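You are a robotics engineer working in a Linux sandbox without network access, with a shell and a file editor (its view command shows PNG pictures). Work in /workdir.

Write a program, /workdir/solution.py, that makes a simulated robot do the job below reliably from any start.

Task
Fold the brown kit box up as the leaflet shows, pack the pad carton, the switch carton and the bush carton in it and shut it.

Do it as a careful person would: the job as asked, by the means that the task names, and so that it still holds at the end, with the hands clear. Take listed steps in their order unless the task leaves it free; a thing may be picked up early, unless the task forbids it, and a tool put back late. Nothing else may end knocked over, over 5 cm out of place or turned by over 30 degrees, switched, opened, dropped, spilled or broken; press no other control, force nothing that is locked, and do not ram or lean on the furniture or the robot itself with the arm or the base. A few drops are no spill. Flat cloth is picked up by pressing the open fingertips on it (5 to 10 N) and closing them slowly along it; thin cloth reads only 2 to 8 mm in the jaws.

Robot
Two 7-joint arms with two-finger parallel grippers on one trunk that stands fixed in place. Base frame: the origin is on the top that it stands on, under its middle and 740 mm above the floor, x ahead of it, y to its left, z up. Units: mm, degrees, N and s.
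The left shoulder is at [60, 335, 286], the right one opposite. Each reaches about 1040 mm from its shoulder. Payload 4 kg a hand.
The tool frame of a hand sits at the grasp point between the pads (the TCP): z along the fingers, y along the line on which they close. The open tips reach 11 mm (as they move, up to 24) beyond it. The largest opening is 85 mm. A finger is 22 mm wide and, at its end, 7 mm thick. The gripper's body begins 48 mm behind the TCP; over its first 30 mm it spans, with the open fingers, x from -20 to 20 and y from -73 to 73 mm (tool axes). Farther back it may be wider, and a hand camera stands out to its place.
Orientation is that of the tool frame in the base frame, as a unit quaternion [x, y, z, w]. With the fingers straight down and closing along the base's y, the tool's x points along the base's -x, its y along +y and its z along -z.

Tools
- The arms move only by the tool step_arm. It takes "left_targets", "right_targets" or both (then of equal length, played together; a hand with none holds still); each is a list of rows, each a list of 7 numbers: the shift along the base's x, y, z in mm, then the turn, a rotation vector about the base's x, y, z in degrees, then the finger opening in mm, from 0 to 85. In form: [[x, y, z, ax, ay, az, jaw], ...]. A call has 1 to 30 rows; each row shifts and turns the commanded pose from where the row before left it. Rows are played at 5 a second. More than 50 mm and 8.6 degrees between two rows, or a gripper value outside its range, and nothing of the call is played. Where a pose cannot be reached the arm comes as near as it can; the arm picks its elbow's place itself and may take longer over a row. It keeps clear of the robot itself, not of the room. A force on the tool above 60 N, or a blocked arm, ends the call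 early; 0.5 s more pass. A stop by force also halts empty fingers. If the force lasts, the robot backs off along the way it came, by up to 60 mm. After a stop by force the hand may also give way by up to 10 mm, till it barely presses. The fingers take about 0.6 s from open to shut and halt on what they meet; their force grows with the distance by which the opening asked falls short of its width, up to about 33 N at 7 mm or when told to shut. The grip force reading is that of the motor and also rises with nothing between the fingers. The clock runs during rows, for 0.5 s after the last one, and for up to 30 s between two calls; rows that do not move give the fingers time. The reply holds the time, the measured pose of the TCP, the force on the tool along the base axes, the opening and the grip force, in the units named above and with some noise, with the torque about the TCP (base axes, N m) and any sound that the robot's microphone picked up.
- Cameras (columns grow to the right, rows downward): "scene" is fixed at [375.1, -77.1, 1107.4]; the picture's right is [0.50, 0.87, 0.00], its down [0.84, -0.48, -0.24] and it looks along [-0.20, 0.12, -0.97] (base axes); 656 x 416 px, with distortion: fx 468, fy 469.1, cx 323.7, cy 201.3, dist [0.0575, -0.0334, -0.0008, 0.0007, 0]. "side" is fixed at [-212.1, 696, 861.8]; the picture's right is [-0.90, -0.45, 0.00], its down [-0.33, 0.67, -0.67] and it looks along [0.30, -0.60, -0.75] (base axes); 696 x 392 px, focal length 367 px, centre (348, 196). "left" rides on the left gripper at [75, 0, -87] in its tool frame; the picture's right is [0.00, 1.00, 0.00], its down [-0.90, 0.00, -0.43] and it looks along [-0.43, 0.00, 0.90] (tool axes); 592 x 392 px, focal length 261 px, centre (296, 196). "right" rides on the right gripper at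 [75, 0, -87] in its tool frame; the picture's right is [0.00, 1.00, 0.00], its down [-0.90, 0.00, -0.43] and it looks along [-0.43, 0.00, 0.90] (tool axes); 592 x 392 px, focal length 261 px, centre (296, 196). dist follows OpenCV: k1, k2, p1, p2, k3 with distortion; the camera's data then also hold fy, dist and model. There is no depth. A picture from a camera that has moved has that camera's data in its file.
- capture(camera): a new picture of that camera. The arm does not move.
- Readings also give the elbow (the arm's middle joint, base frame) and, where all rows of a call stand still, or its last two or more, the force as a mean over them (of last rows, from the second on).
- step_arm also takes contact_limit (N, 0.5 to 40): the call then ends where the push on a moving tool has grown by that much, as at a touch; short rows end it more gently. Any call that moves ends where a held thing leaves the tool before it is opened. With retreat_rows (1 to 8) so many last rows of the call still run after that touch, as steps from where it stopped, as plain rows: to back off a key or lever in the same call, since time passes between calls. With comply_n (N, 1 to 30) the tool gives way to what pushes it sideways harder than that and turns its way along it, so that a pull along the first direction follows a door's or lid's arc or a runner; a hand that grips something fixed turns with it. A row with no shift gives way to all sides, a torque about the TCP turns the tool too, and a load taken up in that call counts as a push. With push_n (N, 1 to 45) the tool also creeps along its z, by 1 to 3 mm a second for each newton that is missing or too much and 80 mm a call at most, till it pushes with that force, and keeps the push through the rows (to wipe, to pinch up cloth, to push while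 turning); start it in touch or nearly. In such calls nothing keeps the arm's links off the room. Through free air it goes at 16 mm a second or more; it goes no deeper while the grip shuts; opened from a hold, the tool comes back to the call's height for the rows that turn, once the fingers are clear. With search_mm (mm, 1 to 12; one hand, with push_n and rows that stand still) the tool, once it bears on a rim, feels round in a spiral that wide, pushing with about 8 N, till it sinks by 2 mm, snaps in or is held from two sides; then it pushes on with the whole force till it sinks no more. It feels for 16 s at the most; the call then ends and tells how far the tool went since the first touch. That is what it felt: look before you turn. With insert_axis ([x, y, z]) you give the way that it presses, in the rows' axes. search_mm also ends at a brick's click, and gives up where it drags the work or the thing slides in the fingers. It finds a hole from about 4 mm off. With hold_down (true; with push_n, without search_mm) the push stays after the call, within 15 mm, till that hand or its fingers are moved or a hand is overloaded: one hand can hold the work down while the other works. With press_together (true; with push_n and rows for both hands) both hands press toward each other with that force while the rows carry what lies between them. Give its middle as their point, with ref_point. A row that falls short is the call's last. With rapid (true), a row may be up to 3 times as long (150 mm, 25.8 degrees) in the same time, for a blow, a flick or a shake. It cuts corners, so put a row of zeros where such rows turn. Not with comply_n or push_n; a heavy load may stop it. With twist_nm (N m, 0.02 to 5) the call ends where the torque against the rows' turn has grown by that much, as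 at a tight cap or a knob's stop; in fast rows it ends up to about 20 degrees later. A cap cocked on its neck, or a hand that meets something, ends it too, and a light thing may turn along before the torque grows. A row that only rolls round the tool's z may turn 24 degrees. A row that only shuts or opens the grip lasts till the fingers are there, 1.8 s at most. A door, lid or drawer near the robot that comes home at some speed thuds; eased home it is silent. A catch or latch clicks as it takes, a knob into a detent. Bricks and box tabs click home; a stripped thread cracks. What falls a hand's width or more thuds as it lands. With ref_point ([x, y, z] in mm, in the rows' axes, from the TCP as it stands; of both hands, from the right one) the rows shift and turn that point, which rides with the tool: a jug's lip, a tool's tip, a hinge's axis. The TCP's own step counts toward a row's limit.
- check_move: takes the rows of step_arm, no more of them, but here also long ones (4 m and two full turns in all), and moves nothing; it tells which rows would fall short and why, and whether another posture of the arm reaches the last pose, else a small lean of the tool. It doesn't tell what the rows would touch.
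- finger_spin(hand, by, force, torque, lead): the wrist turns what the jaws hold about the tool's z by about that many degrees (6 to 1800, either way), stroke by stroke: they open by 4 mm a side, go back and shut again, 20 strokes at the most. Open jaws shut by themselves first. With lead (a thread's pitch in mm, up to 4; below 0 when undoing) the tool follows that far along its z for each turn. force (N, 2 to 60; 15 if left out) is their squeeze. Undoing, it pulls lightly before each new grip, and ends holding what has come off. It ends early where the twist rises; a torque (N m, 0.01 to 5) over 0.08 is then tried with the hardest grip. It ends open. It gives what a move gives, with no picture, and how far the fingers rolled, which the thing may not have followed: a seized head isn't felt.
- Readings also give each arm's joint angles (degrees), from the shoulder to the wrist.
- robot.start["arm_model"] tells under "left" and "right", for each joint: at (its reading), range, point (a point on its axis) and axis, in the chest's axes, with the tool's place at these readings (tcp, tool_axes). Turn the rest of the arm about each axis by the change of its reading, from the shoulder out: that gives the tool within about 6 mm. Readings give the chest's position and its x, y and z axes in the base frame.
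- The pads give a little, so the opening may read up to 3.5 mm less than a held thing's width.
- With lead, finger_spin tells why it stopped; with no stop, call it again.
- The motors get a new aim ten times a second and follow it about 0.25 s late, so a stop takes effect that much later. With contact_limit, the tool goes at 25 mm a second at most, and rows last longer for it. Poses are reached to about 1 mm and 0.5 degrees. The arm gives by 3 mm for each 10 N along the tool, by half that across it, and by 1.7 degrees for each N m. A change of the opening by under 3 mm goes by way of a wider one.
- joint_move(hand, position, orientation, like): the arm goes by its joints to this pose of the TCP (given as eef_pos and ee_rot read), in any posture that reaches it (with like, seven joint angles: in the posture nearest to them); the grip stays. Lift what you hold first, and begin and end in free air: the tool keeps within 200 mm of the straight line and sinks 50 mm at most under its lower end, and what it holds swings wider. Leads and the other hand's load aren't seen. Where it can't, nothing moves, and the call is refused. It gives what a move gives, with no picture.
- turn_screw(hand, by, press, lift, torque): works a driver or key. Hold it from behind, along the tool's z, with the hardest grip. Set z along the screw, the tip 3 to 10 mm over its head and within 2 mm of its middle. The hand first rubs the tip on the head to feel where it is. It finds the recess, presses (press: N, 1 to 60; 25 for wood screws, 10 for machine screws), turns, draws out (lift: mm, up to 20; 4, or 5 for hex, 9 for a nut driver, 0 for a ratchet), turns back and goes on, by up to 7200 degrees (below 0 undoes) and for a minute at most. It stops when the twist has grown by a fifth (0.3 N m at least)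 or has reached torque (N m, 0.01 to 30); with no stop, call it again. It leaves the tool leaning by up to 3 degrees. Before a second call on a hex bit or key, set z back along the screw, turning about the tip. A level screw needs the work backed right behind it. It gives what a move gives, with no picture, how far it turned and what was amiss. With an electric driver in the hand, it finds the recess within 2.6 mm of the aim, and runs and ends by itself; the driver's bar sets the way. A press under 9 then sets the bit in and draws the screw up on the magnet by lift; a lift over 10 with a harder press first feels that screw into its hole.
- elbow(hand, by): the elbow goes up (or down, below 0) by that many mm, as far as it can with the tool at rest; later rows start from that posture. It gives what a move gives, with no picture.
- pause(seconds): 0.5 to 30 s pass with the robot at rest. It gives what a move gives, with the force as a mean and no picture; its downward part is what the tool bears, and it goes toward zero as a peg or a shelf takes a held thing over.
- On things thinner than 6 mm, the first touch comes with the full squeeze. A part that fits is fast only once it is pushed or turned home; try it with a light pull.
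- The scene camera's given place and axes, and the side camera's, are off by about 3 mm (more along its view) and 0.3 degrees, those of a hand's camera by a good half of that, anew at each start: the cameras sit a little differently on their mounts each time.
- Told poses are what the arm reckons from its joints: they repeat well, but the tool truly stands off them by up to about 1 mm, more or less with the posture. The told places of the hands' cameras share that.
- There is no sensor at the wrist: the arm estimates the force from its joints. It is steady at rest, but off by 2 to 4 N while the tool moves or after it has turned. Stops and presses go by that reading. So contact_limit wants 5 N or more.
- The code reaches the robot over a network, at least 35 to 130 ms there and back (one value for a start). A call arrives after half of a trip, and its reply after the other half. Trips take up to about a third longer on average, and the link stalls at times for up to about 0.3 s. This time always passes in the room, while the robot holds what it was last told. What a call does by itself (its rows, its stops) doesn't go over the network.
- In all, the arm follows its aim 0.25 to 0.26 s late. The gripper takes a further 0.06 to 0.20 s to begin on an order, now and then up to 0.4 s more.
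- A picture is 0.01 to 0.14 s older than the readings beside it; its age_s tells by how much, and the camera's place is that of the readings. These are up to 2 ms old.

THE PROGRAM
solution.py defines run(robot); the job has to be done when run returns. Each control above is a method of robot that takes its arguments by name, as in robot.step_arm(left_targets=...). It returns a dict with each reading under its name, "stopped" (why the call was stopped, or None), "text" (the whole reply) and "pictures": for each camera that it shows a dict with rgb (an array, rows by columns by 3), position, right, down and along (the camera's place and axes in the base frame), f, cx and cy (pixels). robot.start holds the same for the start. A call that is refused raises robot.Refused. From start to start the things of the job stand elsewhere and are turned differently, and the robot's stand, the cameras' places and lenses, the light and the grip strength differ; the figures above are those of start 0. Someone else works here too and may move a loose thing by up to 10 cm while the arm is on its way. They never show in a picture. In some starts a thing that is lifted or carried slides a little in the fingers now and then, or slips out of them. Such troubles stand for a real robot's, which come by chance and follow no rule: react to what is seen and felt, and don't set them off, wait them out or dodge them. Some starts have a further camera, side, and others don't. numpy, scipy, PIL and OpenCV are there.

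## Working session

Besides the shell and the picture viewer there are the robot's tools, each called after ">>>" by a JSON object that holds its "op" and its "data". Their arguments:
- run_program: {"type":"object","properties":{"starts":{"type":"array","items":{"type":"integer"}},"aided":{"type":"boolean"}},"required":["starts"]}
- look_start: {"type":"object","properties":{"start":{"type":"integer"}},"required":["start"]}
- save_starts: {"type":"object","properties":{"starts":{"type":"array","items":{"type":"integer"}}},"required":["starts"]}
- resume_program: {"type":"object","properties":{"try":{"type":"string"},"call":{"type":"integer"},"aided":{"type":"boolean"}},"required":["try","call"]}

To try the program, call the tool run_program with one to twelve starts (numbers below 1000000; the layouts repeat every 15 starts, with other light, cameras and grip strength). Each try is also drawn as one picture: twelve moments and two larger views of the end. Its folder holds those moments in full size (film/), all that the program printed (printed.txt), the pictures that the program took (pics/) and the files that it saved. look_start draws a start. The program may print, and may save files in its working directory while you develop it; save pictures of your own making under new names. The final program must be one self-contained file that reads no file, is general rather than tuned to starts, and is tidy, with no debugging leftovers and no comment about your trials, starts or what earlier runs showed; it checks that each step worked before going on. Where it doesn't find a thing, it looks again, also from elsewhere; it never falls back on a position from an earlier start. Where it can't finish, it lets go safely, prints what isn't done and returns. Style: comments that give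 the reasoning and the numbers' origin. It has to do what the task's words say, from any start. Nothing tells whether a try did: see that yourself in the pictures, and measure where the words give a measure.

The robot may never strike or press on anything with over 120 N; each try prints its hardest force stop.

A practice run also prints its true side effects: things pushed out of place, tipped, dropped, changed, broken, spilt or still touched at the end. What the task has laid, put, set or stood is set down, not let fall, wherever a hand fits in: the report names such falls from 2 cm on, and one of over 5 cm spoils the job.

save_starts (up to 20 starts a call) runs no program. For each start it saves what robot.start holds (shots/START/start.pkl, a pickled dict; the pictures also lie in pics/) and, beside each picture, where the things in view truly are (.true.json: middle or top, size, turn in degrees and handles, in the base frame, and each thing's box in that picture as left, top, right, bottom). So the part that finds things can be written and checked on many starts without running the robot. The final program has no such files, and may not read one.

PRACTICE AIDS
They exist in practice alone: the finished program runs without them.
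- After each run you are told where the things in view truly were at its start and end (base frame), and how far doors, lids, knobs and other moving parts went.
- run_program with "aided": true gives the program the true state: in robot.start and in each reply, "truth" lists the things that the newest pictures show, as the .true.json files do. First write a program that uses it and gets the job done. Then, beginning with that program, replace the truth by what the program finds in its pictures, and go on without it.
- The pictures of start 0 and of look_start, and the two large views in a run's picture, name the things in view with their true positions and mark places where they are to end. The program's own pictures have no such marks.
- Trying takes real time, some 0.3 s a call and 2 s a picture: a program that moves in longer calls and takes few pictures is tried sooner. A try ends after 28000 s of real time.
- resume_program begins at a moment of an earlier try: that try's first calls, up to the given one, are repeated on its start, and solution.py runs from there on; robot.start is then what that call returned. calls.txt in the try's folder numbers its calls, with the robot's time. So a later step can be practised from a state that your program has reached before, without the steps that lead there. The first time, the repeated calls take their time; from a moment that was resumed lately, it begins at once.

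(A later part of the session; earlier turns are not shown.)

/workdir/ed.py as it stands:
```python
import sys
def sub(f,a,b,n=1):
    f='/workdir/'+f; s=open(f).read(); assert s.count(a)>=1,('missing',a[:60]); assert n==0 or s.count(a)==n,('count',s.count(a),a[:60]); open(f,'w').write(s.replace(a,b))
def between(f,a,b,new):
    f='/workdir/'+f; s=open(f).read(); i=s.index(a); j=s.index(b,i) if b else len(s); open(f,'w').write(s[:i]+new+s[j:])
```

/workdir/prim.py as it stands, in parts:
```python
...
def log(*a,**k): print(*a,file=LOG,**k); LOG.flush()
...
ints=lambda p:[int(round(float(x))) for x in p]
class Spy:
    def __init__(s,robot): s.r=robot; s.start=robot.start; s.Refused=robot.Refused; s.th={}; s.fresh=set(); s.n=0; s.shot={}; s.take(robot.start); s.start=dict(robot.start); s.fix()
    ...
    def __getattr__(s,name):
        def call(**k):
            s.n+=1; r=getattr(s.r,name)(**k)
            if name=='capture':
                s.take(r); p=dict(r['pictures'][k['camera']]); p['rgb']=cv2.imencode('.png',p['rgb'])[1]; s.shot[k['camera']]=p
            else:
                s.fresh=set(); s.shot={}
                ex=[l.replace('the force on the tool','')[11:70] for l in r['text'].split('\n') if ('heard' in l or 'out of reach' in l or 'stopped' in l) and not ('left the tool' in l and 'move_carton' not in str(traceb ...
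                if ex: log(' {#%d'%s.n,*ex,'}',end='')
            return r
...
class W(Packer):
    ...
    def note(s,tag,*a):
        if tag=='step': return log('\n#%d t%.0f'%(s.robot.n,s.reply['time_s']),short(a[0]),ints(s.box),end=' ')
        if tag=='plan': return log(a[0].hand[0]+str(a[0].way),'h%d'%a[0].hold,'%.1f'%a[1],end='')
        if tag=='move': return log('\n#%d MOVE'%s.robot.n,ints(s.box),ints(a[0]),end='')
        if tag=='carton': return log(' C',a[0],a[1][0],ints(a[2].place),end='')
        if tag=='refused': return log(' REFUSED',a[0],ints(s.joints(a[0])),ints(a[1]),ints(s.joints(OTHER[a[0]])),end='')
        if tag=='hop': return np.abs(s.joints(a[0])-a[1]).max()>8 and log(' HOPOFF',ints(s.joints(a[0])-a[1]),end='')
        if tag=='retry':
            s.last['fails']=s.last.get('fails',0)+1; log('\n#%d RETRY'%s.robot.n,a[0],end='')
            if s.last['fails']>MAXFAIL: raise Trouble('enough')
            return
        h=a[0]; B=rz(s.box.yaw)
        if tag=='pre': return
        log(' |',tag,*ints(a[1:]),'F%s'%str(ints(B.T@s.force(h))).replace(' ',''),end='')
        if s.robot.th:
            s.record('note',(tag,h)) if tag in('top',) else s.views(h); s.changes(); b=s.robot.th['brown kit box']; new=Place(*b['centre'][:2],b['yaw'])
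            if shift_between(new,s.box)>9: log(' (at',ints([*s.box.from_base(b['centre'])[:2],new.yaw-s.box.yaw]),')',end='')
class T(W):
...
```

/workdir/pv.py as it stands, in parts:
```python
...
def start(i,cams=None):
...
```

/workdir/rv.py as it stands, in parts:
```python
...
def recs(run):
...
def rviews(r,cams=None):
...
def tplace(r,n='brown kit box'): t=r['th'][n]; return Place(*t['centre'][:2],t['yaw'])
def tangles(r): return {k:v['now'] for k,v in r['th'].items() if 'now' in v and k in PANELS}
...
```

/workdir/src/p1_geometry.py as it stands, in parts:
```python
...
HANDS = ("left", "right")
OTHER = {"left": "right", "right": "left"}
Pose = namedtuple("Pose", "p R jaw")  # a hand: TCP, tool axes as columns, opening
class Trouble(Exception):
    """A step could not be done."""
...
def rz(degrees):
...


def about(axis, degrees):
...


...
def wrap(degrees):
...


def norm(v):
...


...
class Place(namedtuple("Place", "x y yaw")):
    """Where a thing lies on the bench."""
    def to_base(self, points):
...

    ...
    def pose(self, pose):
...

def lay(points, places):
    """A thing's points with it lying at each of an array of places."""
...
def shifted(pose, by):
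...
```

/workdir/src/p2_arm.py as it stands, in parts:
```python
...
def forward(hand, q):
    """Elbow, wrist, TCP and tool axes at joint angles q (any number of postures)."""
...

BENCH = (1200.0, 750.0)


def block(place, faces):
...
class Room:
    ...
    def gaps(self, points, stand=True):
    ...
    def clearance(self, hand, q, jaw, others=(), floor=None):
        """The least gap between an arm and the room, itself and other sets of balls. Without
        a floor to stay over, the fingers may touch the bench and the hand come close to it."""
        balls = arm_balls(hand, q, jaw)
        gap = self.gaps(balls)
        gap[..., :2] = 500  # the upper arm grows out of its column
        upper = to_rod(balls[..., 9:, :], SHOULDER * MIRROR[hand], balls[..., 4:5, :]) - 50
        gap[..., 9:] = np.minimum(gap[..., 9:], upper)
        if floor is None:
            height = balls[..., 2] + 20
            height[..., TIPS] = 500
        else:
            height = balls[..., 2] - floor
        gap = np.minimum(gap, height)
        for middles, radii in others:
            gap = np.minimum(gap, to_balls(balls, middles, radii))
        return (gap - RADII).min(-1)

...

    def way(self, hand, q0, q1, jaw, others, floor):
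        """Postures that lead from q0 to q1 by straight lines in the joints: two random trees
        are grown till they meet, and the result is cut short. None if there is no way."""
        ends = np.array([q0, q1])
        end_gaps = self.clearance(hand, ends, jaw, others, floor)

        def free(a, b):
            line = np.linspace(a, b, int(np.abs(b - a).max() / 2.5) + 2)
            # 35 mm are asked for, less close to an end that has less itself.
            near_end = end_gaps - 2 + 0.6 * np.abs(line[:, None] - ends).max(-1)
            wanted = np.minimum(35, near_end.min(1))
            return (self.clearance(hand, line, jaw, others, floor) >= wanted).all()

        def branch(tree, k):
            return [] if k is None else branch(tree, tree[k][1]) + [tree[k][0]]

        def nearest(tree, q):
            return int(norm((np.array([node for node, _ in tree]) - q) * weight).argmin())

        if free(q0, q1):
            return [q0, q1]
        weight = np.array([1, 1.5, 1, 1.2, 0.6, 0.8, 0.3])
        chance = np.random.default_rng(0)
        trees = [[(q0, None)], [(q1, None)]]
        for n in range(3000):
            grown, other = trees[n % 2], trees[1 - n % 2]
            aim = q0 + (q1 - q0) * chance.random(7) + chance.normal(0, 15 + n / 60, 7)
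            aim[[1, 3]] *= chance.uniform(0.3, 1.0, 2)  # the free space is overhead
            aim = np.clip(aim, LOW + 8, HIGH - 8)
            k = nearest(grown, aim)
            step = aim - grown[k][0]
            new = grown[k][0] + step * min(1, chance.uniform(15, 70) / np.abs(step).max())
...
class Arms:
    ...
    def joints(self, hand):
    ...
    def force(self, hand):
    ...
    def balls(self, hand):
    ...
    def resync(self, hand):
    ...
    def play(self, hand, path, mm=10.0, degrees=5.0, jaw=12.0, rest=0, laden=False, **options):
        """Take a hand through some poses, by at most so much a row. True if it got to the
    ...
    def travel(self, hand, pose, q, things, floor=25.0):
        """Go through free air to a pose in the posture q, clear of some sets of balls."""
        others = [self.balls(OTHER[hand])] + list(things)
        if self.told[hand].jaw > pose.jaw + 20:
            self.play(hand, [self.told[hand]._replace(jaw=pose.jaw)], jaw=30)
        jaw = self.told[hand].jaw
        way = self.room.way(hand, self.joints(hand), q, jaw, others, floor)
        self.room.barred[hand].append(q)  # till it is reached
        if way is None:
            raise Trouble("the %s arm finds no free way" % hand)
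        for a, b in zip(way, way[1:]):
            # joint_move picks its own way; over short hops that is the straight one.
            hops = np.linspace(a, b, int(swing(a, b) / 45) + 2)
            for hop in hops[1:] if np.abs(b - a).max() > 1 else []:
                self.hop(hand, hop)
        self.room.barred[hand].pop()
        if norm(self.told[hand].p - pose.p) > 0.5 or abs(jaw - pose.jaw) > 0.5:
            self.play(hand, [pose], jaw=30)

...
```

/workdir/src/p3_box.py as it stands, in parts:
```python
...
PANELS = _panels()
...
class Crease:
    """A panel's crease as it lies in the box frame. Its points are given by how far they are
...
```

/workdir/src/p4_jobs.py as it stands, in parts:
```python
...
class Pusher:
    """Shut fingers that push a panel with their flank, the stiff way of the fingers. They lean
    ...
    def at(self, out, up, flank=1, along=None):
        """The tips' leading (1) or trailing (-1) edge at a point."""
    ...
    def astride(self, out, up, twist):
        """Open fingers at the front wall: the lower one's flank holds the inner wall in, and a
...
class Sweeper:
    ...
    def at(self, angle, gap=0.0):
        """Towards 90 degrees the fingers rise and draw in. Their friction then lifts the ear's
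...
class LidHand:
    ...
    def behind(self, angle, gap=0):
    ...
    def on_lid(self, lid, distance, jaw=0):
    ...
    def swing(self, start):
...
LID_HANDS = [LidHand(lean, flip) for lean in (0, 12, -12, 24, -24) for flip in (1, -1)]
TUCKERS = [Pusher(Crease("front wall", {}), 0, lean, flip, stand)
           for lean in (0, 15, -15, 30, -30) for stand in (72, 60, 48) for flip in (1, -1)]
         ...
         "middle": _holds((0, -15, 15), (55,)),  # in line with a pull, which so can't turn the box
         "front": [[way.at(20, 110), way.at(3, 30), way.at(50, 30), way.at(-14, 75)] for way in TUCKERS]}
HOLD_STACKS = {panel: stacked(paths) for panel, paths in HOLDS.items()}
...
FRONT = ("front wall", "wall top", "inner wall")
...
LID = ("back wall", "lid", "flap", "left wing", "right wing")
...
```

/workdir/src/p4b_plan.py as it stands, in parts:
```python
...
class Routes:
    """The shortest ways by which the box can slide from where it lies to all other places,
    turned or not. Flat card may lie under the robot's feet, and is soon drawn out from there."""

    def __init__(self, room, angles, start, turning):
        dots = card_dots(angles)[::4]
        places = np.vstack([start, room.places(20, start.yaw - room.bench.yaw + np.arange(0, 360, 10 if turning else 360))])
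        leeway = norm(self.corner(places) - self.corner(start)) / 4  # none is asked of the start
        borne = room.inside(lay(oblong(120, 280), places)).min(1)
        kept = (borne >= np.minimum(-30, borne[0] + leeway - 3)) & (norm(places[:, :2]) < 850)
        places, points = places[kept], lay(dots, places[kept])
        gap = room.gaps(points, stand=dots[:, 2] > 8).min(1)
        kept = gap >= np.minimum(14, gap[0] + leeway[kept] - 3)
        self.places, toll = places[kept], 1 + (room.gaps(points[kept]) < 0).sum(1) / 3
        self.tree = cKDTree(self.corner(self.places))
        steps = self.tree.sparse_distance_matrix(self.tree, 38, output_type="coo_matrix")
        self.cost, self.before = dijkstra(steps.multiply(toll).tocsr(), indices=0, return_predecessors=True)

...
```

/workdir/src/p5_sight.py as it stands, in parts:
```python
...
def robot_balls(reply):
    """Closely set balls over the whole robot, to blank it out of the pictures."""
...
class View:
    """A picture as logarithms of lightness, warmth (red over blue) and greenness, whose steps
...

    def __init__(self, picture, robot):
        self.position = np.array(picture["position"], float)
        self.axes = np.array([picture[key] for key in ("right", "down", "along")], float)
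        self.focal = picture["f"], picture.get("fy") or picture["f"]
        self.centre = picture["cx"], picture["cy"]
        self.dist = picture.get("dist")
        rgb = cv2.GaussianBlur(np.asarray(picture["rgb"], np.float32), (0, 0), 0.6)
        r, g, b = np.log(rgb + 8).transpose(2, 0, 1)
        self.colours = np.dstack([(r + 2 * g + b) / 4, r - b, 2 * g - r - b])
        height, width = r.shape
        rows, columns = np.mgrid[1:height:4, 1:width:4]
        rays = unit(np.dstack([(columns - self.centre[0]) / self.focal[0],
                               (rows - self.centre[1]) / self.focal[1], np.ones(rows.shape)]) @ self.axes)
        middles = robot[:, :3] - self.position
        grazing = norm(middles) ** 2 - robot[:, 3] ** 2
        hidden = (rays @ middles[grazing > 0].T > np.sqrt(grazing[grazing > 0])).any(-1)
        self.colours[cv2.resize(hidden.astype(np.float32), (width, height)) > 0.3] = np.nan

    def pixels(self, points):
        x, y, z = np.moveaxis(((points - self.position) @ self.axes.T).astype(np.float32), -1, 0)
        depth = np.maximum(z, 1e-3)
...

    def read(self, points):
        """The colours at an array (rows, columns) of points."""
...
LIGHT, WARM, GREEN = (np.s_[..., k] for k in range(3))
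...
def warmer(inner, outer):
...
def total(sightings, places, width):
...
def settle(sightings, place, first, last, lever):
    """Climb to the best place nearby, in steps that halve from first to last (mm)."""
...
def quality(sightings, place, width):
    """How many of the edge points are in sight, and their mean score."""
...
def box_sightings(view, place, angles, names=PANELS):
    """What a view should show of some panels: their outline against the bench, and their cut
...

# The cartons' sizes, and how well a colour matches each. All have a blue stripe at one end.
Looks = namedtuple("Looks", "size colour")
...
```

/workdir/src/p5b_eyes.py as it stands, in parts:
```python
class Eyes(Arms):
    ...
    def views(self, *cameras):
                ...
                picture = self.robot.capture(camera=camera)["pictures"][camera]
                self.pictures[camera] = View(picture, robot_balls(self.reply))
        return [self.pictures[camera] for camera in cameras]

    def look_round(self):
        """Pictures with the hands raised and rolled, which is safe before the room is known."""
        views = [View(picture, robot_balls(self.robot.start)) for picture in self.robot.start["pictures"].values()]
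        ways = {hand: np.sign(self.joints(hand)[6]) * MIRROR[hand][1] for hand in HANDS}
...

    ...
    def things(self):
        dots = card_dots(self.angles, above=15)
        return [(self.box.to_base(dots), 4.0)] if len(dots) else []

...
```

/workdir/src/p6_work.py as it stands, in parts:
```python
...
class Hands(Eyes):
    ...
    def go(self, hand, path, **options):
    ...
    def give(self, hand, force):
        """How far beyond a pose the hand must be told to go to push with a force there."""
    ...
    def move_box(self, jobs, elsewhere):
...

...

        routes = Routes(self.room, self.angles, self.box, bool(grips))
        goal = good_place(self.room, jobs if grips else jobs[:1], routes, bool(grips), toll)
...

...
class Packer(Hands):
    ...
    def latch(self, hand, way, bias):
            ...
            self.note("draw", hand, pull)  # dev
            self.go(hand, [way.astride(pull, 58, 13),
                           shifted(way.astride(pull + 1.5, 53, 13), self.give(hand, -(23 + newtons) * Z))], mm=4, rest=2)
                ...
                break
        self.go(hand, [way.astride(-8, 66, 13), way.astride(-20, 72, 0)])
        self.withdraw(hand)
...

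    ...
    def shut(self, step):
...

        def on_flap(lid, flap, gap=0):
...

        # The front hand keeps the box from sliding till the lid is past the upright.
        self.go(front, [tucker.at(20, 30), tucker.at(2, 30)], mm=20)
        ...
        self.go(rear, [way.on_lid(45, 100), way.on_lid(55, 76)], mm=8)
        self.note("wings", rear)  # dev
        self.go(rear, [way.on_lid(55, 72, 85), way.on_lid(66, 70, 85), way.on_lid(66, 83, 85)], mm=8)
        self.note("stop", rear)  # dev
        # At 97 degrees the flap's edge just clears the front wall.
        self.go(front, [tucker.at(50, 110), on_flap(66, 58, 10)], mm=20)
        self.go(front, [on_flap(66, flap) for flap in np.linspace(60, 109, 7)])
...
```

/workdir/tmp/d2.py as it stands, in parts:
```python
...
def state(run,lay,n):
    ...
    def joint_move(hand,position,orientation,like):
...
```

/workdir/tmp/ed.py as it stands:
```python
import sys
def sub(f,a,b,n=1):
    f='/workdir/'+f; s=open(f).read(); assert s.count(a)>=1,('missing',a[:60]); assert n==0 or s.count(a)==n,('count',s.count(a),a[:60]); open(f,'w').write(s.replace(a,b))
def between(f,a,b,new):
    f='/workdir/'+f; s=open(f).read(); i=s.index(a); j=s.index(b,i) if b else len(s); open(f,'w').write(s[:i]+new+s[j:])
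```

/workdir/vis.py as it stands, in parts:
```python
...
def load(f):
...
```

```bash
cd /workdir && cat > tmp/e1.py <<'E'
from ed import *
between('src/p4_jobs.py','TUCKERS = ','HOLDS = ','''# The front hand leans so far back that the flap's edge swings past it.
TUCKERS = [Pusher(Crease("front wall", {}), 0, lean, flip, stand - abs(lean) / 6)
           for lean in (0, 15, -15, 30, -30) for stand, flip in ((61, 1), (53, -1), (48, 1), (45, -1))]
''')
sub('src/p4_jobs.py','way.at(3, 30), way.at(50, 30), way.at(-14, 75)','way.at(2, 36), way.at(50, 36), way.at(-14, 75)')
between('src/p6_work.py','        # The front hand keeps the box from sliding','        self.note("wings"','''        # The front hand keeps the box from sliding till the lid is pressed more down than forward.
        self.go(front, [tucker.at(20, 36), tucker.at(2, 36)], mm=20)
        self.go(rear, [way.behind(start, 30)] + way.swing(start), mm=20)
        self.go(rear, [way.on_lid(45, 105), way.on_lid(55, 84)], mm=8)
''')
sub('src/p6_work.py','[way.on_lid(55, 72, 85), way.on_lid(66, 70, 85), way.on_lid(66, 83, 85)]','[way.on_lid(55, 80, 85), way.on_lid(66, 76, 85), way.on_lid(66, 81, 85)]')
sub('src/p6_work.py','self.go(front, [tucker.at(50, 110), on_flap(66, 58, 10)], mm=20)','self.go(front, [tucker.at(50, 36), tucker.at(50, 110), on_flap(66, 58, 10)], mm=20)\n        self.go(rear, [way.on_lid(66, 83, 85)])')
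between('src/p6_work.py','''            self.go(hand, [way.astride(pull, 58, 13),''','        self.go(hand, [way.astride(-8, 66','''            rest = self.force(hand)[2]
            press = shifted(way.astride(pull + 1.5, 53, 13), self.give(hand, -(23 + newtons) * Z))
            self.go(hand, [way.astride(pull, 58, 13), press], mm=4, rest=2)
            self.note("press", hand)  # dev
            if self.clicks > clicks:  # that comes at 80 degrees; 42 N press the wall top square
                self.angles.update(dict.fromkeys(FRONT, 90))
                more = np.clip(42 - self.force(hand)[2] + bias[2], 0, 16)
                self.play(hand, [self.box.pose(shifted(press, self.give(hand, -more * Z)))], mm=3, rest=4)
                self.note("more", hand, more, rest, bias[2])  # dev
                break
''')
sub('src/p6_work.py','            rest = self.force(hand)[2]\n','            rest = self.force(hand)[2]  # dev\n')
# routes: room for the hand that carries
sub('src/p4b_plan.py','''        kept = gap >= np.minimum(14, gap[0] + leeway[kept] - 3)
        self.places, toll = places[kept], 1 + (room.gaps(points[kept]) < 0).sum(1) / 3
''','''        if grips:  # the hand needs room too
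            hands = np.min([room.gaps(lay(grips.stack.p[1, :12], places) + z * Z) for z in (70, 150)], 0)
            gap = np.minimum(gap, hands.max(1) - 60)
        kept = gap >= np.minimum(14, gap[0] + leeway[kept] - 3)
        self.places, toll = places[kept], 1 + (room.gaps(points[kept]) < 0).sum(1) / 10
''')
sub('src/p4b_plan.py','def __init__(self, room, angles, start, turning):','def __init__(self, room, angles, start, grips):')
sub('src/p4b_plan.py','''        places = np.vstack([start, room.places(20, start.yaw - room.bench.yaw + np.arange(0, 360, 10 if turning else 360))])
''','''        yaws = start.yaw - room.bench.yaw + np.arange(0, 360, 10 if grips else 360)
        places = np.vstack([start, room.places(20, yaws)])
''')
sub('src/p4b_plan.py','''    turned or not. Flat''','''    turned if there are grips on it. Flat''')
sub('src/p6_work.py','Routes(self.room, self.angles, self.box, bool(grips))','Routes(self.room, self.angles, self.box, grips)',2)
# travel: plan again where joint_move won't go
sub('src/p2_arm.py','def way(self, hand, q0, q1, jaw, others, floor):','def way(self, hand, q0, q1, jaw, others, floor, shunned):')
sub('src/p2_arm.py','''            return (self.clearance(hand, line, jaw, others, floor) >= wanted).all()
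''','''            return (all(np.abs(line - q)[:, :4].max(1).min() > radius for q, radius in shunned)
                    and (self.clearance(hand, line, jaw, others, floor) >= wanted).all())
''')
sub('src/p2_arm.py','''        end_gaps = self.clearance(hand, ends, jaw, others, floor)
''','''        end_gaps = self.clearance(hand, ends, jaw, others, floor)
        shunned = [(q, min(25, np.abs(ends - q)[:, :4].max(1).min() - 1)) for q in shunned]
''')
sub('src/p2_arm.py','chance = np.random.default_rng(0)\n        trees','chance = np.random.default_rng(len(shunned))\n        trees')
sub('src/p2_arm.py','            height = balls[..., 2] - floor\n','            height = np.minimum(balls[..., 2] - floor, CEILING - balls[..., 2])\n')
sub('src/p2_arm.py','BENCH = (1200.0, 750.0)\n','BENCH = (1200.0, 750.0)\nCEILING = 1100.0  # the scene camera hangs there\n')
between('src/p2_arm.py','        way = self.room.way(hand, self.joints(hand), q, jaw, others, floor)',None,'''        shunned = []
        while swing(self.joints(hand), q) > 25 or not shunned:
            way = self.room.way(hand, self.joints(hand), q, jaw, others, floor, shunned)
            if way is None or len(shunned) > 3:
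                self.room.barred[hand].append(q)
                raise Trouble("the %s arm finds no free way" % hand)
            # joint_move picks its own way; over short hops that is the straight one.
            hops = [hop for a, b in zip(way, way[1:]) if swing(a, b) > 1
                    for hop in np.linspace(a, b, int(swing(a, b) / 45) + 2)[1:]]
            shunned.append(next((hop for hop in hops if not self.hop(hand, hop)), q))
            if norm(self.told[hand].p - pose.p) > 20:
                continue
        if norm(self.told[hand].p - pose.p) > 0.5 or abs(jaw - pose.jaw) > 0.5:
            self.play(hand, [pose], jaw=30)
''')
between('src/p2_arm.py','        shunned = []\n        while',None,'''        shunned = []
        for _ in range(4):
            way = self.room.way(hand, self.joints(hand), q, jaw, others, floor, shunned)
            if way is None:
                break
            # joint_move picks its own way; over short hops that is the straight one.
            hops = [hop for a, b in zip(way, way[1:]) if swing(a, b) > 1
                    for hop in np.linspace(a, b, int(swing(a, b) / 45) + 2)[1:]]
            shunned.append(next((hop for hop in hops if not self.hop(hand, hop)), None))
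            if shunned[-1] is None:
                if norm(self.told[hand].p - pose.p) > 0.5 or abs(jaw - pose.jaw) > 0.5:
                    self.play(hand, [pose], jaw=30)
                return
        self.room.barred[hand].append(q)
        raise Trouble("the %s arm finds no free way" % hand)

    def hop(self, hand, q):
        """True if the arm got to a posture."""
        _, _, p, axes = forward(hand, q)
        try:
            self.reply = self.robot.joint_move(
                hand=hand, position=p.tolist(), like=q.tolist(),
                orientation=Rotation.from_matrix(axes).as_quat().tolist())
        except self.robot.Refused:
            self.note("refused", hand, q)  # dev
            now = self.joints(hand)
            return swing(now, q) > 24 and self.hop(hand, (now + q) / 2) and self.hop(hand, q)
        self.note("hop", hand, q)  # dev
        self.told[hand] = Pose(p, axes, self.told[hand].jaw)
        if self.reply["stopped"]:
            self.resync(hand)
            raise Trouble("the %s arm was stopped on its way" % hand)
        return swing(self.joints(hand), q) < 30
''')
sub('prim.py','''np.abs(s.joints(a[0])-a[1]).max()>8 and log(' HOPOFF',ints(s.joints(a[0])-a[1]),end='')''','''np.abs(s.joints(a[0])-a[1]).max()>28 and log(' HOPOFF',a[0],ints(a[1]),ints(s.joints(a[0])),ints(s.joints(OTHER[a[0]])),end='')''')
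sub('prim.py',''' and not ('left the tool' in l''',''' and 'as much as was' not in l and not ('left the tool' in l''')
E
./py tmp/e1.py; ./py -c "
from pv import *
for i in range(15):
    if i==4: i=19
    s=pickle.load(open(f'shots/{i}/start.pkl','rb')); print(i,[np.round(s['pictures'][c]['position']).astype(int).tolist() for c in s['pictures'] if c not in HANDS],end='; ')
print([j['range'] for j in s['arm_model']['left']['joints']] if 'joints' in s['arm_model']['left'] else s['arm_model']['left'].keys())
"; cat pv.py t3.py | cut -c1-250; (./mm 0 9 10 12 2 3 > tmp/mm.txt 2>&1 &)
```

```text
0 [[375, -77, 1107], [-212, 696, 862]]; 1 [[214, 708, 1024], [485, 1145, 630]]; 2 [[361, -72, 1052], [443, -722, 861]]; 3 [[343, 109, 1038], [308, 1059, 654]]; 19 [[145, 674, 1054], [694, 1089, 618]]; 5 [[277, 615, 1073], [340, 1395, 963]]; 6 [[438, 141, 1004], [1024, 1756, 1602]]; 7 [[178, 192, 1001], [-695, 5, 1393]]; 8 [[524, 70, 1036], [573, -919, 812]]; 9 [[179, 65, 1051], [330, -616, 644]]; 10 [[370, -54, 987], [-301, 729, 644]]; 11 [[79, 757, 1021], [288, 1685, 1301]]; 12 [[96, 7, 1044], [942, -1000, 1058]]; 13 [[422, -154, 1043], [566, 1107, 1497]]; 14 [[414, 101, 1015], [768, 1085, 1084]]; dict_keys(['at', 'range', 'point', 'axis', 'slides', 'tcp', 'tool_axes'])
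import glob,sys,time,pickle,json,os
for f in sorted(glob.glob('/workdir/src/p*.py')): exec(compile(open(f).read(),f,'exec'))
from lay import truth
from vis import sheet,rect
STARTS=sorted(int(x) for x in os.listdir('/workdir/shots'))
def start(i,cams=None):
    s=pickle.load(open(f'/workdir/shots/{i}/start.pkl','rb')); b=robot_balls(s); V={}
    for k,p in s['pictures'].items():
        if cams is None or k in cams: V[k]=View(p,b); V[k].pic=p
    return s,V
def canvas(v):
    im=v.pic['rgb'][...,::-1].copy(); m=np.isnan(v.colours[...,0]); im[m]=im[m]*.6+[80,0,0]; return im
def dots(im,v,P,c=(0,0,255),r=1):
    for x,y in v.pixels(np.asarray(P,float)).reshape(-1,2):
        if abs(x)<2e3 and abs(y)<2e3: cv2.circle(im,(int(x*16),int(y*16)),int(r*16),c,-1,cv2.LINE_AA,4)
from pv import *
from multiprocessing import Pool
def f(i):
    s,V=start(i,sys.argv[1].split(',')); vs=list(V.values()); t=truth(i); t0=time.time(); Q=lambda q:'%d/%.2f'%q
    E=lambda p,n,o=(0,0,0):np.r_[np.array(p[:2])-Place(*t[n]['centre'][:2],t[n]['yaw']).to_base(o)[:2],wrap(p[2]-t[n]['yaw'])].round().astype(int).tolist() if n in t else '?'
    l,ql=find_leaflet(vs); b,q=find_bench(vs,l); o=[i,np.round(b).astype(int).tolist(),Q(q)]
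    q=ql; o+=[E(l,'leaflet',(0,-96.5,0)),Q(q)]
    x,q=find_blank(vs,Room(b,l)); o+=[E(x,'brown kit box'),Q(q)]
    v=V['scene']; im=canvas(v); dots(im,v,b.to_base(rim(oblong(*BENCH),20)[0]),r=2); dots(im,v,l.to_base((rim(oblong(420,300),20)[0]+[0,150,0])@rx(62).T),(0,255,0),2); dots(im,v,x.to_base(card_dots({})),(255,0,0))
    print(*[str(a).replace(' ','') for a in o],round(time.time()-t0),flush=True,end='; '); return cv2.resize(im,None,fx=.58,fy=.58,interpolation=cv2.INTER_AREA),(tuple(b),tuple(l))
R=Pool(2).map(f,STARTS); sheet([r[0] for r in R],5,'tmp/a.jpg')
if 'side' in sys.argv[1]: json.dump({i%15:r[1] for i,r in zip(STARTS,R)},open('tmp/rooms.json','w'))
```

```bash
cd /workdir && cat > tmp/e1.py <<'E'
from ed import *
sub('src/p2_arm.py','np.minimum(balls[..., 2] - floor, CEILING - balls[..., 2])','balls[..., 2] - floor')
sub('src/p2_arm.py','CEILING = 1100.0  # the scene camera hangs there\n','')
sub('src/p5b_eyes.py','''        return [(self.box.to_base(dots), 4.0)] if len(dots) else []''','''        cameras = np.array([self.robot.start["pictures"][camera]["position"] for camera in self.fixed])
        return [(cameras, 150.0)] + [(self.box.to_base(dots), 4.0)] * bool(len(dots))''')
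E
./py tmp/e1.py; cat > tmp/p1.py <<'E'
from rv import *
def firm(angles):
    return [n for n in PANELS if not (('ear' in n and angles.get(n,0)) or (n in LID and angles.get('back wall',0)) or (n in FRONT and 0<angles.get('inner wall',0)<90))]
rng=np.random.default_rng(0)
for run in sys.argv[1:]:
    E={}; t0=time.time(); last=None
    for r in recs(run):
        if r['kind']!='box' or r['box'] is None or r['n']==last or r['angles'].get('lid'): continue
        last=r['n']; V=rviews(r); T=tplace(r); P=Place(*(np.array(T)+rng.normal(0,[2.5,2.5,.8])))
        S={c:list(box_sightings(v,P,r['angles'],firm(r['angles']))) for c,v in V.items()}
        S['hands']=S['left']+S['right']; S['all']=S['hands']+S['scene']
        for c,s in S.items():
            if quality(s,P,3)[0]<40: continue
            x=settle(s,P,4,.5,150); q=quality(s,x,2.5); e=np.r_[x[0]-T[0],x[1]-T[1],0]
            if c in HANDS: e=Rotation.from_quat(r['reply'][c+'_ee_rot']).as_matrix().T@e
            E.setdefault(c,[]).append([*e[:2],wrap(x[2]-T[2]),*q,r['n']])
    print(run,round(time.time()-t0))
    for c,e in E.items():
        e=np.array(e); d=norm(e[:,:2]); print('  ',c,len(e),'med',np.median(e[:,:5],0).round(2),'err50/90/100',np.percentile(d,[50,90,100]).round(1),'yaw',np.percentile(abs(e[:,2]),[90,100]).round(1),'qmin',e[:,4].min().round(2),'worst',e[d.argmax(),5])
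E
sleep 420; cat tmp/mm.txt | cut -c1-260
```

```text
(no output)
```

```bash
cd /workdir && sleep 100; cat tmp/m_{0,9,10,12,2,3}.txt | cut -c1-230; pgrep -f mock.py | wc -l
```

```text
===== 0
| risi r4 0.6 Trying again, as the left arm finds no free way.
| risi l8 0.5 
 MOVE [52, 162, -4] [217, 66, 176] 972 C pad l [-62, -145, -43] C switch l [-162, -244, -18] C bush l [-163, -369, -86] | lesi l2 0.9 | lefrea r0 1.0 | rifrea r20 0.8 | frwa l0 0.5    ! engage:69 rows room35 arm35 j1 miss0 q6 16

 MOVE [217, 66, 176] [101, 153, 218] 173 | lebaea l10 0.6 
 MOVE [101, 153, -141] [109, 119, -121] 53 | ribaea l20 0.6 | lewi l9 1.0 | riwi l4 1.0 | fl l4 1.0 | bawa l9 0.8 | pa C pad l [113, 119, -31] 
 MOVE [109, 119, -121] [109, 153, 218] 56 | sw C switch l [88, -121, 72] C switch l [68, 117, -231] | bu C bush l [88, -121, 49] Trying again, as no arm reaches.

 MOVE [109, 153, -141] [129, 99, -129] 56 | bu C bush l [168, 141, -39] | li l8 0.5 [908s cpu230] END 444 calls

===== 9
| risi l8 1.0 
 MOVE [203, 127, -9] [244, 175, -11] 57 | lesi r16 1.0 | rifrea r2 1.0 | lefrea r11 0.7 | frwa r7 0.1 | ribaea l14 0.9 
 MOVE [244, 175, -11] [262, -58, -1] 244 C bush r [265, -242, 211] | lebaea r10 0.6 | riwi l4 1.0 | lewi r0 0.6 | fl l8 1.0 | bawa l2 0.6 | pa C pad l [260, -55, -91] | sw C switch l [317, -57, -91] | bu C bush l [205, -54, -91] |

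===== 10
| risi l8 0.7 
 MOVE [55, 159, 3] [215, -92, 3] 599 C pad l [-30, -150, -3] C switch l [-155, -225, -223] C bush l [-230, -300, 6] | lesi l4 0.6 | rifrea l2 1.0 | lefrea l9 0.3 | frwa r8 0.9 
 MOVE [214, -92, 3] [149, -140, 313] 149 C pad l [-55, 125, -48] | ribaea r16 0.8 | lebaea r8 0.3 | riwi l0 1.0 | lewi l21 0.9 | fl r2 1.0 | bawa r6 0.5 | pa Trying again, as the right arm finds no free way.
| pa C pad r [149, -136, -137] | sw C switch l [188, -178, -137] | bu C bush l [-155, -225, 6] C bush l [112, -96, -137] 
 MOVE [149, -140, -47] [114, -140, 303] 44 | li r2 0.6 [877s cpu151] END 423 calls

===== 12
| risi l19 0.6 
 MOVE [102, 167, -5] [256, 175, -5] 287 | lesi r4 1.0 | rifrea r2 1.0 | lefrea r9 0.8 | frwa r8 1.0 | ribaea l14 0.9 
 MOVE [256, 175, -5] [153, 135, 250] 279 | lebaea l8 1.0 | lewi l7 0.8 | riwi l4 1.0 | fl l4 0.9 | bawa l2 0.4    ! raise_back:382 rows room98 arm69 j1 miss0 q6 74
   ! raise_back:386 rows room111 arm69 j0 miss0 q6 91
| pa    ! <genexpr>:354 hop room143 arm89 j0 miss0 q6 90
C pad l [156, 136, -199] | sw C switch r [137, 82, -19] | bu C bush r [174, 188, -199] | li l0 0.5 [621s cpu115] END 301 calls

===== 2
| risi r16 0.8 
 MOVE [145, -140, 2] [222, -90, 2] 116 | lesi l4 0.5 | rifrea l2 1.0 | lefrea l9 0.5 | frwa r8 1.0 
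 MOVE [222, -90, 2] [109, -150, 322] 170 | ribaea r16 0.7 
 MOVE [109, -150, -38] [118, -130, 302] 52 | lebaea r10 0.6 | riwi l0 0.8 | lewi r9 0.5 | fl r2 1.0 | bawa r6 0.7 | pa C pad r [119, -127, -148] | sw C switch r [239, -425, -165] C switch l [149, -175, 31] 
 MOVE [118, -130, -58] [109, -150, -38] 53 | bu C bush r [214, -500, 155] C bush l [66, -113, 52] 
 MOVE [109, -150, -38] [130, -102, 307] 56 | li r6 0.6 [709s cpu215] END 350 calls

===== 3

 MOVE [223, 270, 136] [408, 479, 136] 477 C pad l [606, 309, 24] C switch l [676, 415, 160] C bush l [694, 221, 104] | risi l9 1.0 | lesi l16 1.0 | lefrea l2 1.0 | rifrea l2 1.0 | frwa l2 1.0 
 MOVE [408, 479, 136] [295, 315, 324] 489 | lebaea l10 0.6 | ribaea l21 0.6 | lewi l2 1.0 | riwi l4 1.0 | fl l8 1.0 | bawa l0 0.9 | pa C pad l [295, 319, 54] | sw C switch l [623, 433, 160] C switch l [341, 285, -126] | bu C bush 
0
```

```bash
cd /workdir && tail -c 130 tmp/m_9.txt tmp/m_3.txt; (./py tmp/p1.py 037_start9 037_start0 > tmp/o1.txt 2>&1 & ./py tmp/p1.py 037_start1 037_start11; wait; cat tmp/o1.txt)
```

```text
==> tmp/m_9.txt <==
 pa C pad l [260, -55, -91] | sw C switch l [317, -57, -91] | bu C bush l [205, -54, -91] | li l6 1.0 [668s cpu106] END 325 calls

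==> tmp/m_3.txt <==
] | sw C switch l [623, 433, 160] C switch l [341, 285, -126] | bu C bush l [250, 351, 54] | li l4 1.0 [667s cpu61] END 317 calls
037_start1 14
   left 37 med [ -1.22   1.67  -0.17 106.     0.9 ] err50/90/100 [2.6 4.  6.9] yaw [0.8 1.8] qmin 0.59 worst 514.0
   right 32 med [ -0.86  -0.9   -0.35 112.5    0.83] err50/90/100 [2.7 6.1 9.8] yaw [0.9 1.8] qmin 0.61 worst 383.0
   scene 42 med [-5.560e+00  6.100e-01  1.200e-01  1.905e+02  6.800e-01] err50/90/100 [ 5.7  6.7 32.2] yaw [0.7 2.9] qmin 0.36 worst 552.0
   side 44 med [ 2.640e+00 -6.830e+00  2.300e-01  3.145e+02  7.600e-01] err50/90/100 [ 7.3 10.4 11.4] yaw [0.8 1.1] qmin 0.54 worst 629.0
   hands 44 med [ -0.42   0.    -0.29 176.     0.83] err50/90/100 [2.4 5.1 9.8] yaw [0.7 1.8] qmin 0.59 worst 124.0
   all 44 med [-2.14e+00 -3.00e-02 -9.00e-02  3.83e+02  6.70e-01] err50/90/100 [2.7 5.3 5.8] yaw [1.1 1.4] qmin 0.46 worst 552.0
037_start11 16
   left 33 med [ -0.95  -0.83   0.15 114.     0.85] err50/90/100 [1.6 2.4 5.2] yaw [0.6 1.4] qmin 0.22 worst 365.0
   right 35 med [ 4.20e-01 -4.40e-01 -1.00e-02  1.28e+02  8.30e-01] err50/90/100 [ 2.1  4.1 16.7] yaw [0.5 0.9] qmin 0.46 worst 433.0
   scene 37 med [ 5.900e-01 -1.022e+01  1.500e-01  1.750e+02  6.300e-01] err50/90/100 [10.4 12.7 38.1] yaw [0.7 2.6] qmin 0.29 worst 501.0
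   side 40 med [-6.95e+00  3.60e+00 -2.40e-01  2.76e+02  7.40e-01] err50/90/100 [ 7.8 10.5 11.5] yaw [0.8 1.1] qmin 0.47 worst 259.0
   hands 39 med [-1.46e+00  2.30e-01  1.10e-01  2.15e+02  8.30e-01] err50/90/100 [1.6 2.9 4.4] yaw [0.5 0.7] qmin 0.46 worst 365.0
   all 40 med [-1.32e+00 -3.90e-01  1.20e-01  3.88e+02  6.10e-01] err50/90/100 [ 2.2  9.4 10.4] yaw [0.7 1.8] qmin 0.39 worst 140.0
037_start9 13
   left 32 med [ 0.54 -2.84  0.2  94.5   0.73] err50/90/100 [ 3.3  6.5 13.2] yaw [1.  2.2] qmin 0.09 worst 453.0
   right 32 med [  0.84  -0.29  -0.   122.5    0.68] err50/90/100 [1.6 3.6 7.9] yaw [0.7 1.2] qmin 0.15 worst 76.0
   scene 40 med [  0.45   4.85   0.66 211.5    0.56] err50/90/100 [5.3 7.  8.7] yaw [1.1 1.4] qmin 0.32 worst 161.0
   side 41 med [ -6.64   4.32   0.56 297.     0.64] err50/90/100 [ 7.8  8.3 10.2] yaw [1.  2.7] qmin 0.37 worst 539.0
   hands 40 med [ 1.07e+00 -8.90e-01  1.00e-01  1.81e+02  6.50e-01] err50/90/100 [2.6 4.6 9.9] yaw [1.1 2.2] qmin 0.2 worst 453.0
   all 41 med [4.00e-01 1.94e+00 2.20e-01 3.85e+02 5.30e-01] err50/90/100 [2.9 6.5 9.7] yaw [1.2 1.8] qmin 0.23 worst 453.0
037_start0 3
   left 5 med [  1.91  -2.4   -0.45 177.     0.58] err50/90/100 [3.1 3.5 3.6] yaw [0.6 0.6] qmin 0.47 worst 22.0
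   right 9 med [ -0.4   -1.66  -0.42 135.     0.72] err50/90/100 [1.7 4.  5. ] yaw [1. 1.] qmin 0.57 worst 165.0
   scene 10 med [ 8.330e+00 -1.310e+00 -2.500e-01  2.865e+02  4.900e-01] err50/90/100 [ 8.4  9.2 10.1] yaw [0.7 0.8] qmin 0.25 worst 155.0
   side 10 med [ 1.43e+00 -4.00e+00  1.10e-01  2.73e+02  6.10e-01] err50/90/100 [4.3 4.7 4.8] yaw [0.5 0.8] qmin 0.5 worst 22.0
   hands 9 med [ 9.40e-01  8.90e-01 -3.00e-02  2.39e+02  6.70e-01] err50/90/100 [1.9 4.  5. ] yaw [0.9 1. ] qmin 0.5 worst 165.0
   all 10 med [3.50e+00 4.00e-02 3.00e-02 4.47e+02 4.50e-01] err50/90/100 [4.6 9.  9.1] yaw [1.2 1.3] qmin 0.32 worst 101.0
```

```bash
cd /workdir && cat > tmp/e1.py <<'E'
from ed import *
sub('src/p5_sight.py','''    def __init__(self, picture, robot):
        self.position = np.array(picture["position"], float)
        self.axes = np.array([picture[key] for key in ("right", "down", "along")], float)
''','''    def __init__(self, camera, picture, robot):
        self.camera, self.position = camera, np.array(picture["position"], float)
        self.axes = np.array([picture[key] for key in ("right", "down", "along")], float)
        self.given = self.position, self.axes
''')
sub('src/p5_sight.py','''    def pixels(self, points):''','''    def correct(self, error):
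        """Allow for the camera's shift (mm) and turn (degrees) on its mount, in its own axes."""
        position, axes = self.given
        self.position, self.axes = position + error[:3] @ axes, about(error[3:], -1) @ axes
        return self

    def pixels(self, points):''')
sub('src/p5_sight.py','''# The cartons' sizes, and''','''def edge_equations(sighting, place, pixels):
    """Measure how far the card's outline lies from where it is expected, within so many pixels.
    Returns those offsets, their uncertainty (a pixel and 1 mm, as neighbours share their errors)
    and how they change with the box's place and with the camera's error."""
    view = sighting.view
    points, across = place.to_base(sighting.points), sighting.across @ rz(place.yaw).T
    pixel = np.abs((points - view.position) @ view.axes[2]) / view.focal[0]
    steps = np.arange(-pixels - 1.5, pixels + 1.6, 0.5)[:, None] * pixel
    colours = view.read(points + steps[..., None] * across)
    drop = np.nan_to_num((colours[:-6] - colours[6:])[WARM] * warmer(colours[:-6], colours[6:]))
    weight = np.maximum(drop - 0.6 * drop.max(0), 0) + 1e-9
    offset = (weight * steps[3:-3]).sum(0) / weight.sum(0)
    clear = (drop.max(0) > 0.12) & ~np.isnan(colours).any((0, 2))
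    turns = [np.radians(np.cross(points - pivot, across)) for pivot in (place.to_base(0 * Z), view.position)]
    slopes = np.hstack([across[:, :2], turns[0][:, 2:], -across, -turns[1]])
    return offset[clear], 1 + pixel[clear], slopes[clear]


class Mounts:
    """How the cameras truly sit. Their errors are learnt, as in a Kalman filter, from the way
    in which they disagree about the box; that brings 3 to 10 mm down to about 1."""

    def __init__(self, cameras):
        self.part = {camera: np.arange(3, 9) + 6 * k for k, camera in enumerate(cameras)}
        moving = np.array([camera in HANDS for camera in cameras])
        given = np.repeat([3.0, 0.3], 3)  # from the robot's description; 60 % of it on a hand
        self.spread = np.diag(np.r_[0, 0, 0, np.kron(np.where(moving, 0.6, 1.2), given)] ** 2)
        # The box may have been nudged since the last look, and an arm's error varies with its posture.
        self.drift = np.diag(np.r_[6, 6, 2, np.kron(np.where(moving, 0.08, 0.01), given)] ** 2)
        self.state = np.zeros(len(self.drift))

    def correct(self, view):
        return view.correct(self.state[self.part[view.camera]])

    def fit(self, sightings, place):
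        """The box's exact place, given a rough one."""
        self.state[:3] = place
        before, trust = self.state.copy(), np.linalg.inv(self.spread + self.drift)
        for pixels in (8, 6, 4, 3, 3):
            normal, pull = trust.copy(), trust @ (before - self.state)
            for sighting in sightings:
                view = self.correct(sighting.view)
                if sighting.test is warmer and len(sighting.points):
                    offset, sigma, slopes = edge_equations(sighting, Place(*self.state[:3]), pixels)
                    weighted = slopes.T / (sigma ** 2 + (5 * offset / pixels) ** 2)  # strays count less
                    part = np.r_[:3, self.part[view.camera]]
                    normal[np.ix_(part, part)] += weighted @ slopes
                    pull[part] += weighted @ offset
            self.state += np.linalg.solve(normal, pull)
        self.spread = np.linalg.inv(normal)
        return Place(*self.state[:3])


# The cartons' sizes, and''')
sub('src/p5b_eyes.py','View(picture, robot_balls(self.reply))','View(camera, picture, robot_balls(self.reply))')
sub('src/p5b_eyes.py','[View(picture, robot_balls(self.robot.start)) for picture in self.robot.start["pictures"].values()]','[View(*shot, robot_balls(self.robot.start)) for shot in self.robot.start["pictures"].items()]')
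sub('pv.py','View(p,b)','View(k,p,b)'); sub('rv.py','View(p,b)','View(k,p,b)')
E
./py tmp/e1.py; cat > tmp/p1.py <<'E'
from rv import *
from multiprocessing import Pool
def firm(angles):
    return [n for n in PANELS if not (('ear' in n and angles.get(n,0)) or (n in LID and angles.get('back wall',0)) or (n in FRONT and 0<angles.get('inner wall',0)<90))]
def f(a):
    run,cams=a; rng=np.random.default_rng(0)
    E=[]; t0=time.time(); last=None; M=Mounts(cams); R=recs(run); pre=[]
    for r in R:
        if r['kind'] in('start','round'): pre+=list(rviews(r,HANDS).values()); continue
        if r['kind']!='box' or r['n']==last or r['angles'].get('lid'): continue
        last=r['n']; V=[M.correct(v) for v in pre[:4]+list(rviews(r,cams).values())]; pre=[]; T=tplace(r); P=Place(*(np.array(T)+rng.normal(0,[2.5,2.5,.8])))
        S=[s for v in V for s in box_sightings(v,P,r['angles'],firm(r['angles']))]
        x=M.fit(S,settle(S,P,4,2,150)); q=quality(S[::2],x,2.5)
        E.append([x[0]-T[0],x[1]-T[1],wrap(x[2]-T[2]),*q,r['n'],np.sqrt(M.spread[0,0]+M.spread[1,1])])
    e=np.array(E); d=norm(e[:,:2]); np.set_printoptions(suppress=True)
    print(run,len(cams),round(time.time()-t0),'med',np.median(e[:,[0,1,2,3,4,6]],0).round(1),'first',d[:4].round(1),'err',np.percentile(d,[50,90,100]).round(1),'yaw',np.percentile(abs(e[:,2]),[90,100]).round(1),'qmin',e[:,4].min().round(2),e[:,3].min(),'worst',e[d.argmax(),5],flush=True)
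Pool(2).map(f,[(r,c) for r in sys.argv[1:] for c in(('scene','left','right'),('scene','side','left','right'))])
E
./py tmp/p1.py 037_start9 037_start0 037_start1 037_start11
```

```text
037_start9 3 7 med [ -5.   -3.2   2.6 349.    0.4   2.2] first [0.6 4.5 3.2 3.9] err [10.2 20.4 25.2] yaw [4.4 5.2] qmin 0.18 111.0 worst 453.0
037_start0 3 2 med [  3.4   4.2  -0.2 348.    0.3   2.7] first [1.3 8.6 5.9 5.4] err [ 9.7 27.2 29.7] yaw [0.9 1.2] qmin 0.12 240.0 worst 101.0
037_start9 4 10 med [ -0.8  -8.2   2.3 570.    0.3   2. ] first [ 1.6  2.6 11.6 13.8] err [ 9.5 16.3 22.5] yaw [3.7 5.7] qmin 0.09 227.0 worst 328.0
037_start0 4 3 med [ 11.1   4.    0.5 544.5   0.2   2.4] first [ 3.5 14.7  9.5  5.2] err [14.8 23.7 25.7] yaw [2.3 2.7] qmin 0.14 439.0 worst 165.0
037_start1 3 7 med [  0.8   3.2   0.2 308.5   0.4   2.3] first [1.1 4.6 6.1 4.7] err [ 5.1 22.8 25.6] yaw [1.4 2.4] qmin 0.22 62.0 worst 297.0
037_start1 4 11 med [ -1.8   2.4   0.2 600.    0.2   2.1] first [0.7 8.7 8.5 6.3] err [11.6 22.7 32.1] yaw [2.1 3.6] qmin 0.08 216.0 worst 453.0
037_start11 3 6 med [ -1.8  -3.2  -0.5 347.    0.4   2.3] first [ 1.9  6.2 11.1 10.6] err [ 9.4 17.1 36.4] yaw [3.2 6. ] qmin 0.17 40.0 worst 170.0
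037_start11 4 8 med [  1.1  -3.3  -0.6 550.    0.3   2.2] first [2.7 5.3 9.8 9.4] err [ 9.5 22.3 41.2] yaw [2.9 7.6] qmin 0.11 173.0 worst 325.0
```

```bash
cd /workdir && ./py -c "
from ed import *
sub('src/p5_sight.py','-across, -turns[1]])','-across @ view.axes.T, -turns[1] @ view.axes.T])')"; ./py tmp/p1.py 037_start9 037_start0 037_start1 037_start11
```

```text
037_start9 4 9 med [ -0.5  -0.8   0.3 597.    0.7   0.6] first [0.9 1.1 1.2 1.9] err [1.1 1.9 2.7] yaw [0.6 0.9] qmin 0.41 249.0 worst 532.0
037_start9 3 9 med [ -0.7  -0.9   0.3 349.    0.6   0.8] first [0.8 1.2 1.3 1.9] err [1.5 2.7 3.8] yaw [0.7 1. ] qmin 0.32 123.0 worst 269.0
037_start0 3 2 med [ -1.   -0.1  -0.1 344.    0.7   1. ] first [1.9 2.1 1.9 1. ] err [1.2 1.9 2.1] yaw [0.6 0.6] qmin 0.4 238.0 worst 22.0
037_start0 4 3 med [ -1.2  -0.2  -0.  525.5   0.7   0.9] first [1.9 1.9 1.8 1.2] err [1.3 1.9 1.9] yaw [0.5 0.5] qmin 0.43 434.0 worst 22.0
037_start1 3 7 med [ -0.3  -0.4  -0.1 340.5   0.8   0.7] first [0.8 1.  0.6 1.1] err [0.8 1.3 1.7] yaw [0.5 0.6] qmin 0.52 94.0 worst 557.0
037_start1 4 10 med [ -0.2  -0.3  -0.1 602.    0.8   0.5] first [0.8 0.8 0.3 0.5] err [0.6 1.2 1.4] yaw [0.4 0.5] qmin 0.56 242.0 worst 362.0
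037_start11 3 7 med [ -0.8   0.2  -0.  369.5   0.8   0.7] first [0.8 0.9 1.1 1.1] err [1.1 1.9 4. ] yaw [0.4 0.6] qmin 0.41 51.0 worst 433.0
037_start11 4 8 med [ -0.8   0.2   0.  608.    0.8   0.6] first [0.8 0.8 1.  1. ] err [1.  1.7 3.2] yaw [0.4 0.5] qmin 0.51 154.0 worst 433.0
```

```bash
cd /workdir && cat > tmp/p2.py <<'E'
from rv import *
from multiprocessing import Pool
def firm(angles):
    return [n for n in PANELS if not (('ear' in n and angles.get(n,0)) or (n in LID and angles.get('back wall',0)) or (n in FRONT and 0<angles.get('inner wall',0)<90))]
def family(name): return [name]+[m for n,p in PANELS.items() if p.parent==name for m in family(n)]
def f(a):
    run,cams=a; out=[]; last=None; M=Mounts(cams); t0=time.time()
    for r in recs(run):
        if r['kind'] not in('box','gauge') or r['n']==last and r['kind']=='box': continue
        last=r['n']; V=[M.correct(v) for v in rviews(r,cams).values()]; P=tplace(r); A=dict(r['angles'])
        if r['kind']=='gauge': name=list(r['args'][0])[0]
        else: name='flap' 
        if name=='lid' or A.get('lid'): break
        S=[s for v in V for s in box_sightings(v,P,A,[n for n in firm(A) if n not in family(name)])]
        P=M.fit(S,P)
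        if r['kind']=='gauge':
            C=r['args'][1]; sc=[]; 
            for c in C:
                S=[s for v in V for s in box_sightings(M.correct(v),P,{**A,name:c},family(name) if name=='back wall' else [name])]
                sc.append([sum(total([s],np.array([P]),1.2)*min(1,300/norm(s.view.position-P.to_base(PANELS[name].pivot))) for s in S[k::2] if len(s.points))+np.zeros(1) for k in(0,1)])
            sc=np.array(sc)[...,0]; tot=sc.sum(1); k=tot.argmax(); ta=tangles(r); t=ta[name]+(ta.get('wall top',0) if name=='inner wall' else 0)
            second=tot[np.abs(C-C[k])>10].max()
            out.append(f"{''.join(w[:2] for w in name.split())}{t:.0f}:{C[k]-t:+.0f}({tot[k]:.0f}/{second:.0f})"+(f"#{r['n']}" if abs(C[k]-t)>4 else ''))
    print(run,len(cams),round(time.time()-t0),*out,flush=True)
Pool(2).map(f,[(r,c) for r in sys.argv[1:] for c in(('scene','left','right'),)],1)
E
./py tmp/p2.py 037_start9 037_start1 037_start11 036_start9 036_start0 036_start11
```

```text
037_start9 3 13 risi20:-0(10/-1) risi91:-1(33/23) lesi19:+1(13/-1) lesi88:+0(40/34) rifrea84:+12(22/14)#155 lefrea82:-0(30/14) inwa17:-1(15/-1) ribaea87:+1(13/4) lebaea88:+0(34/10) lewi21:+1(19/4) lewi95:+1(36/22) riwi19:-1(23/5) riwi96:-0(66/32) fl22:+2(2/-3) fl61:-1(6/-1) bawa24:+0(32/6) bawa40:+0(57/5)
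037_start1 3 15 lesi19:-1(20/14) lesi90:+0(35/9) risi19:-3(21/14) risi90:-0(30/7) rifrea83:+13(18/18)#209 lefrea83:+1(31/15) inwa17:-1(25/5) lebaea87:+1(30/9) ribaea87:-1(15/5) riwi1:+1(41/2) riwi2:-0(40/3) riwi18:+0(38/7) riwi97:+1(82/33) lewi10:-0(36/-1) lewi96:+0(68/29) fl21:-1(46/8) fl61:+1(45/18) bawa24:-0(80/-1) bawa39:+1(55/-8)
036_start9 3 8 risi21:-1(6/-1) risi91:-1(33/24) lesi20:+0(18/-1) lesi90:-2(42/36) rifrea84:+12(21/15)#147 lefrea4:+2(18/8) lefrea4:-0(18/8) lefrea85:+1(9/8) inwa21:-5(18/-1)#256
037_start11 3 13 lesi19:-1(26/3) lesi91:+1(46/41) risi24:+4(26/25)#79 risi92:+0(36/11) rifrea83:-1(25/8) lefrea84:+12(27/25)#153 inwa18:-2(26/6) lebaea87:+1(12/5) ribaea85:+1(10/5) riwi19:+3(17/4) riwi97:+1(66/25) lewi0:-0(29/6) lewi19:-1(31/8) lewi94:+0(43/15) fl21:+3(4/-1) fl61:+1(23/8) bawa24:-0(45/9) bawa39:+1(19/-5)
036_start0 3 7 risi20:+0(21/-2) risi91:+1(33/22) lesi20:-4(22/16)#174 lesi91:+1(35/12) rifrea94:-0(10/1) lefrea86:+4(38/14)#280 inwa18:-4(7/-2)
036_start11 3 6 lesi19:-1(24/3) lesi91:+1(43/34) risi21:+5(25/25)#76 risi91:+1(27/14) rifrea85:+5(35/15)#113 lefrea84:-0(21/9) inwa18:+0(24/6)
```

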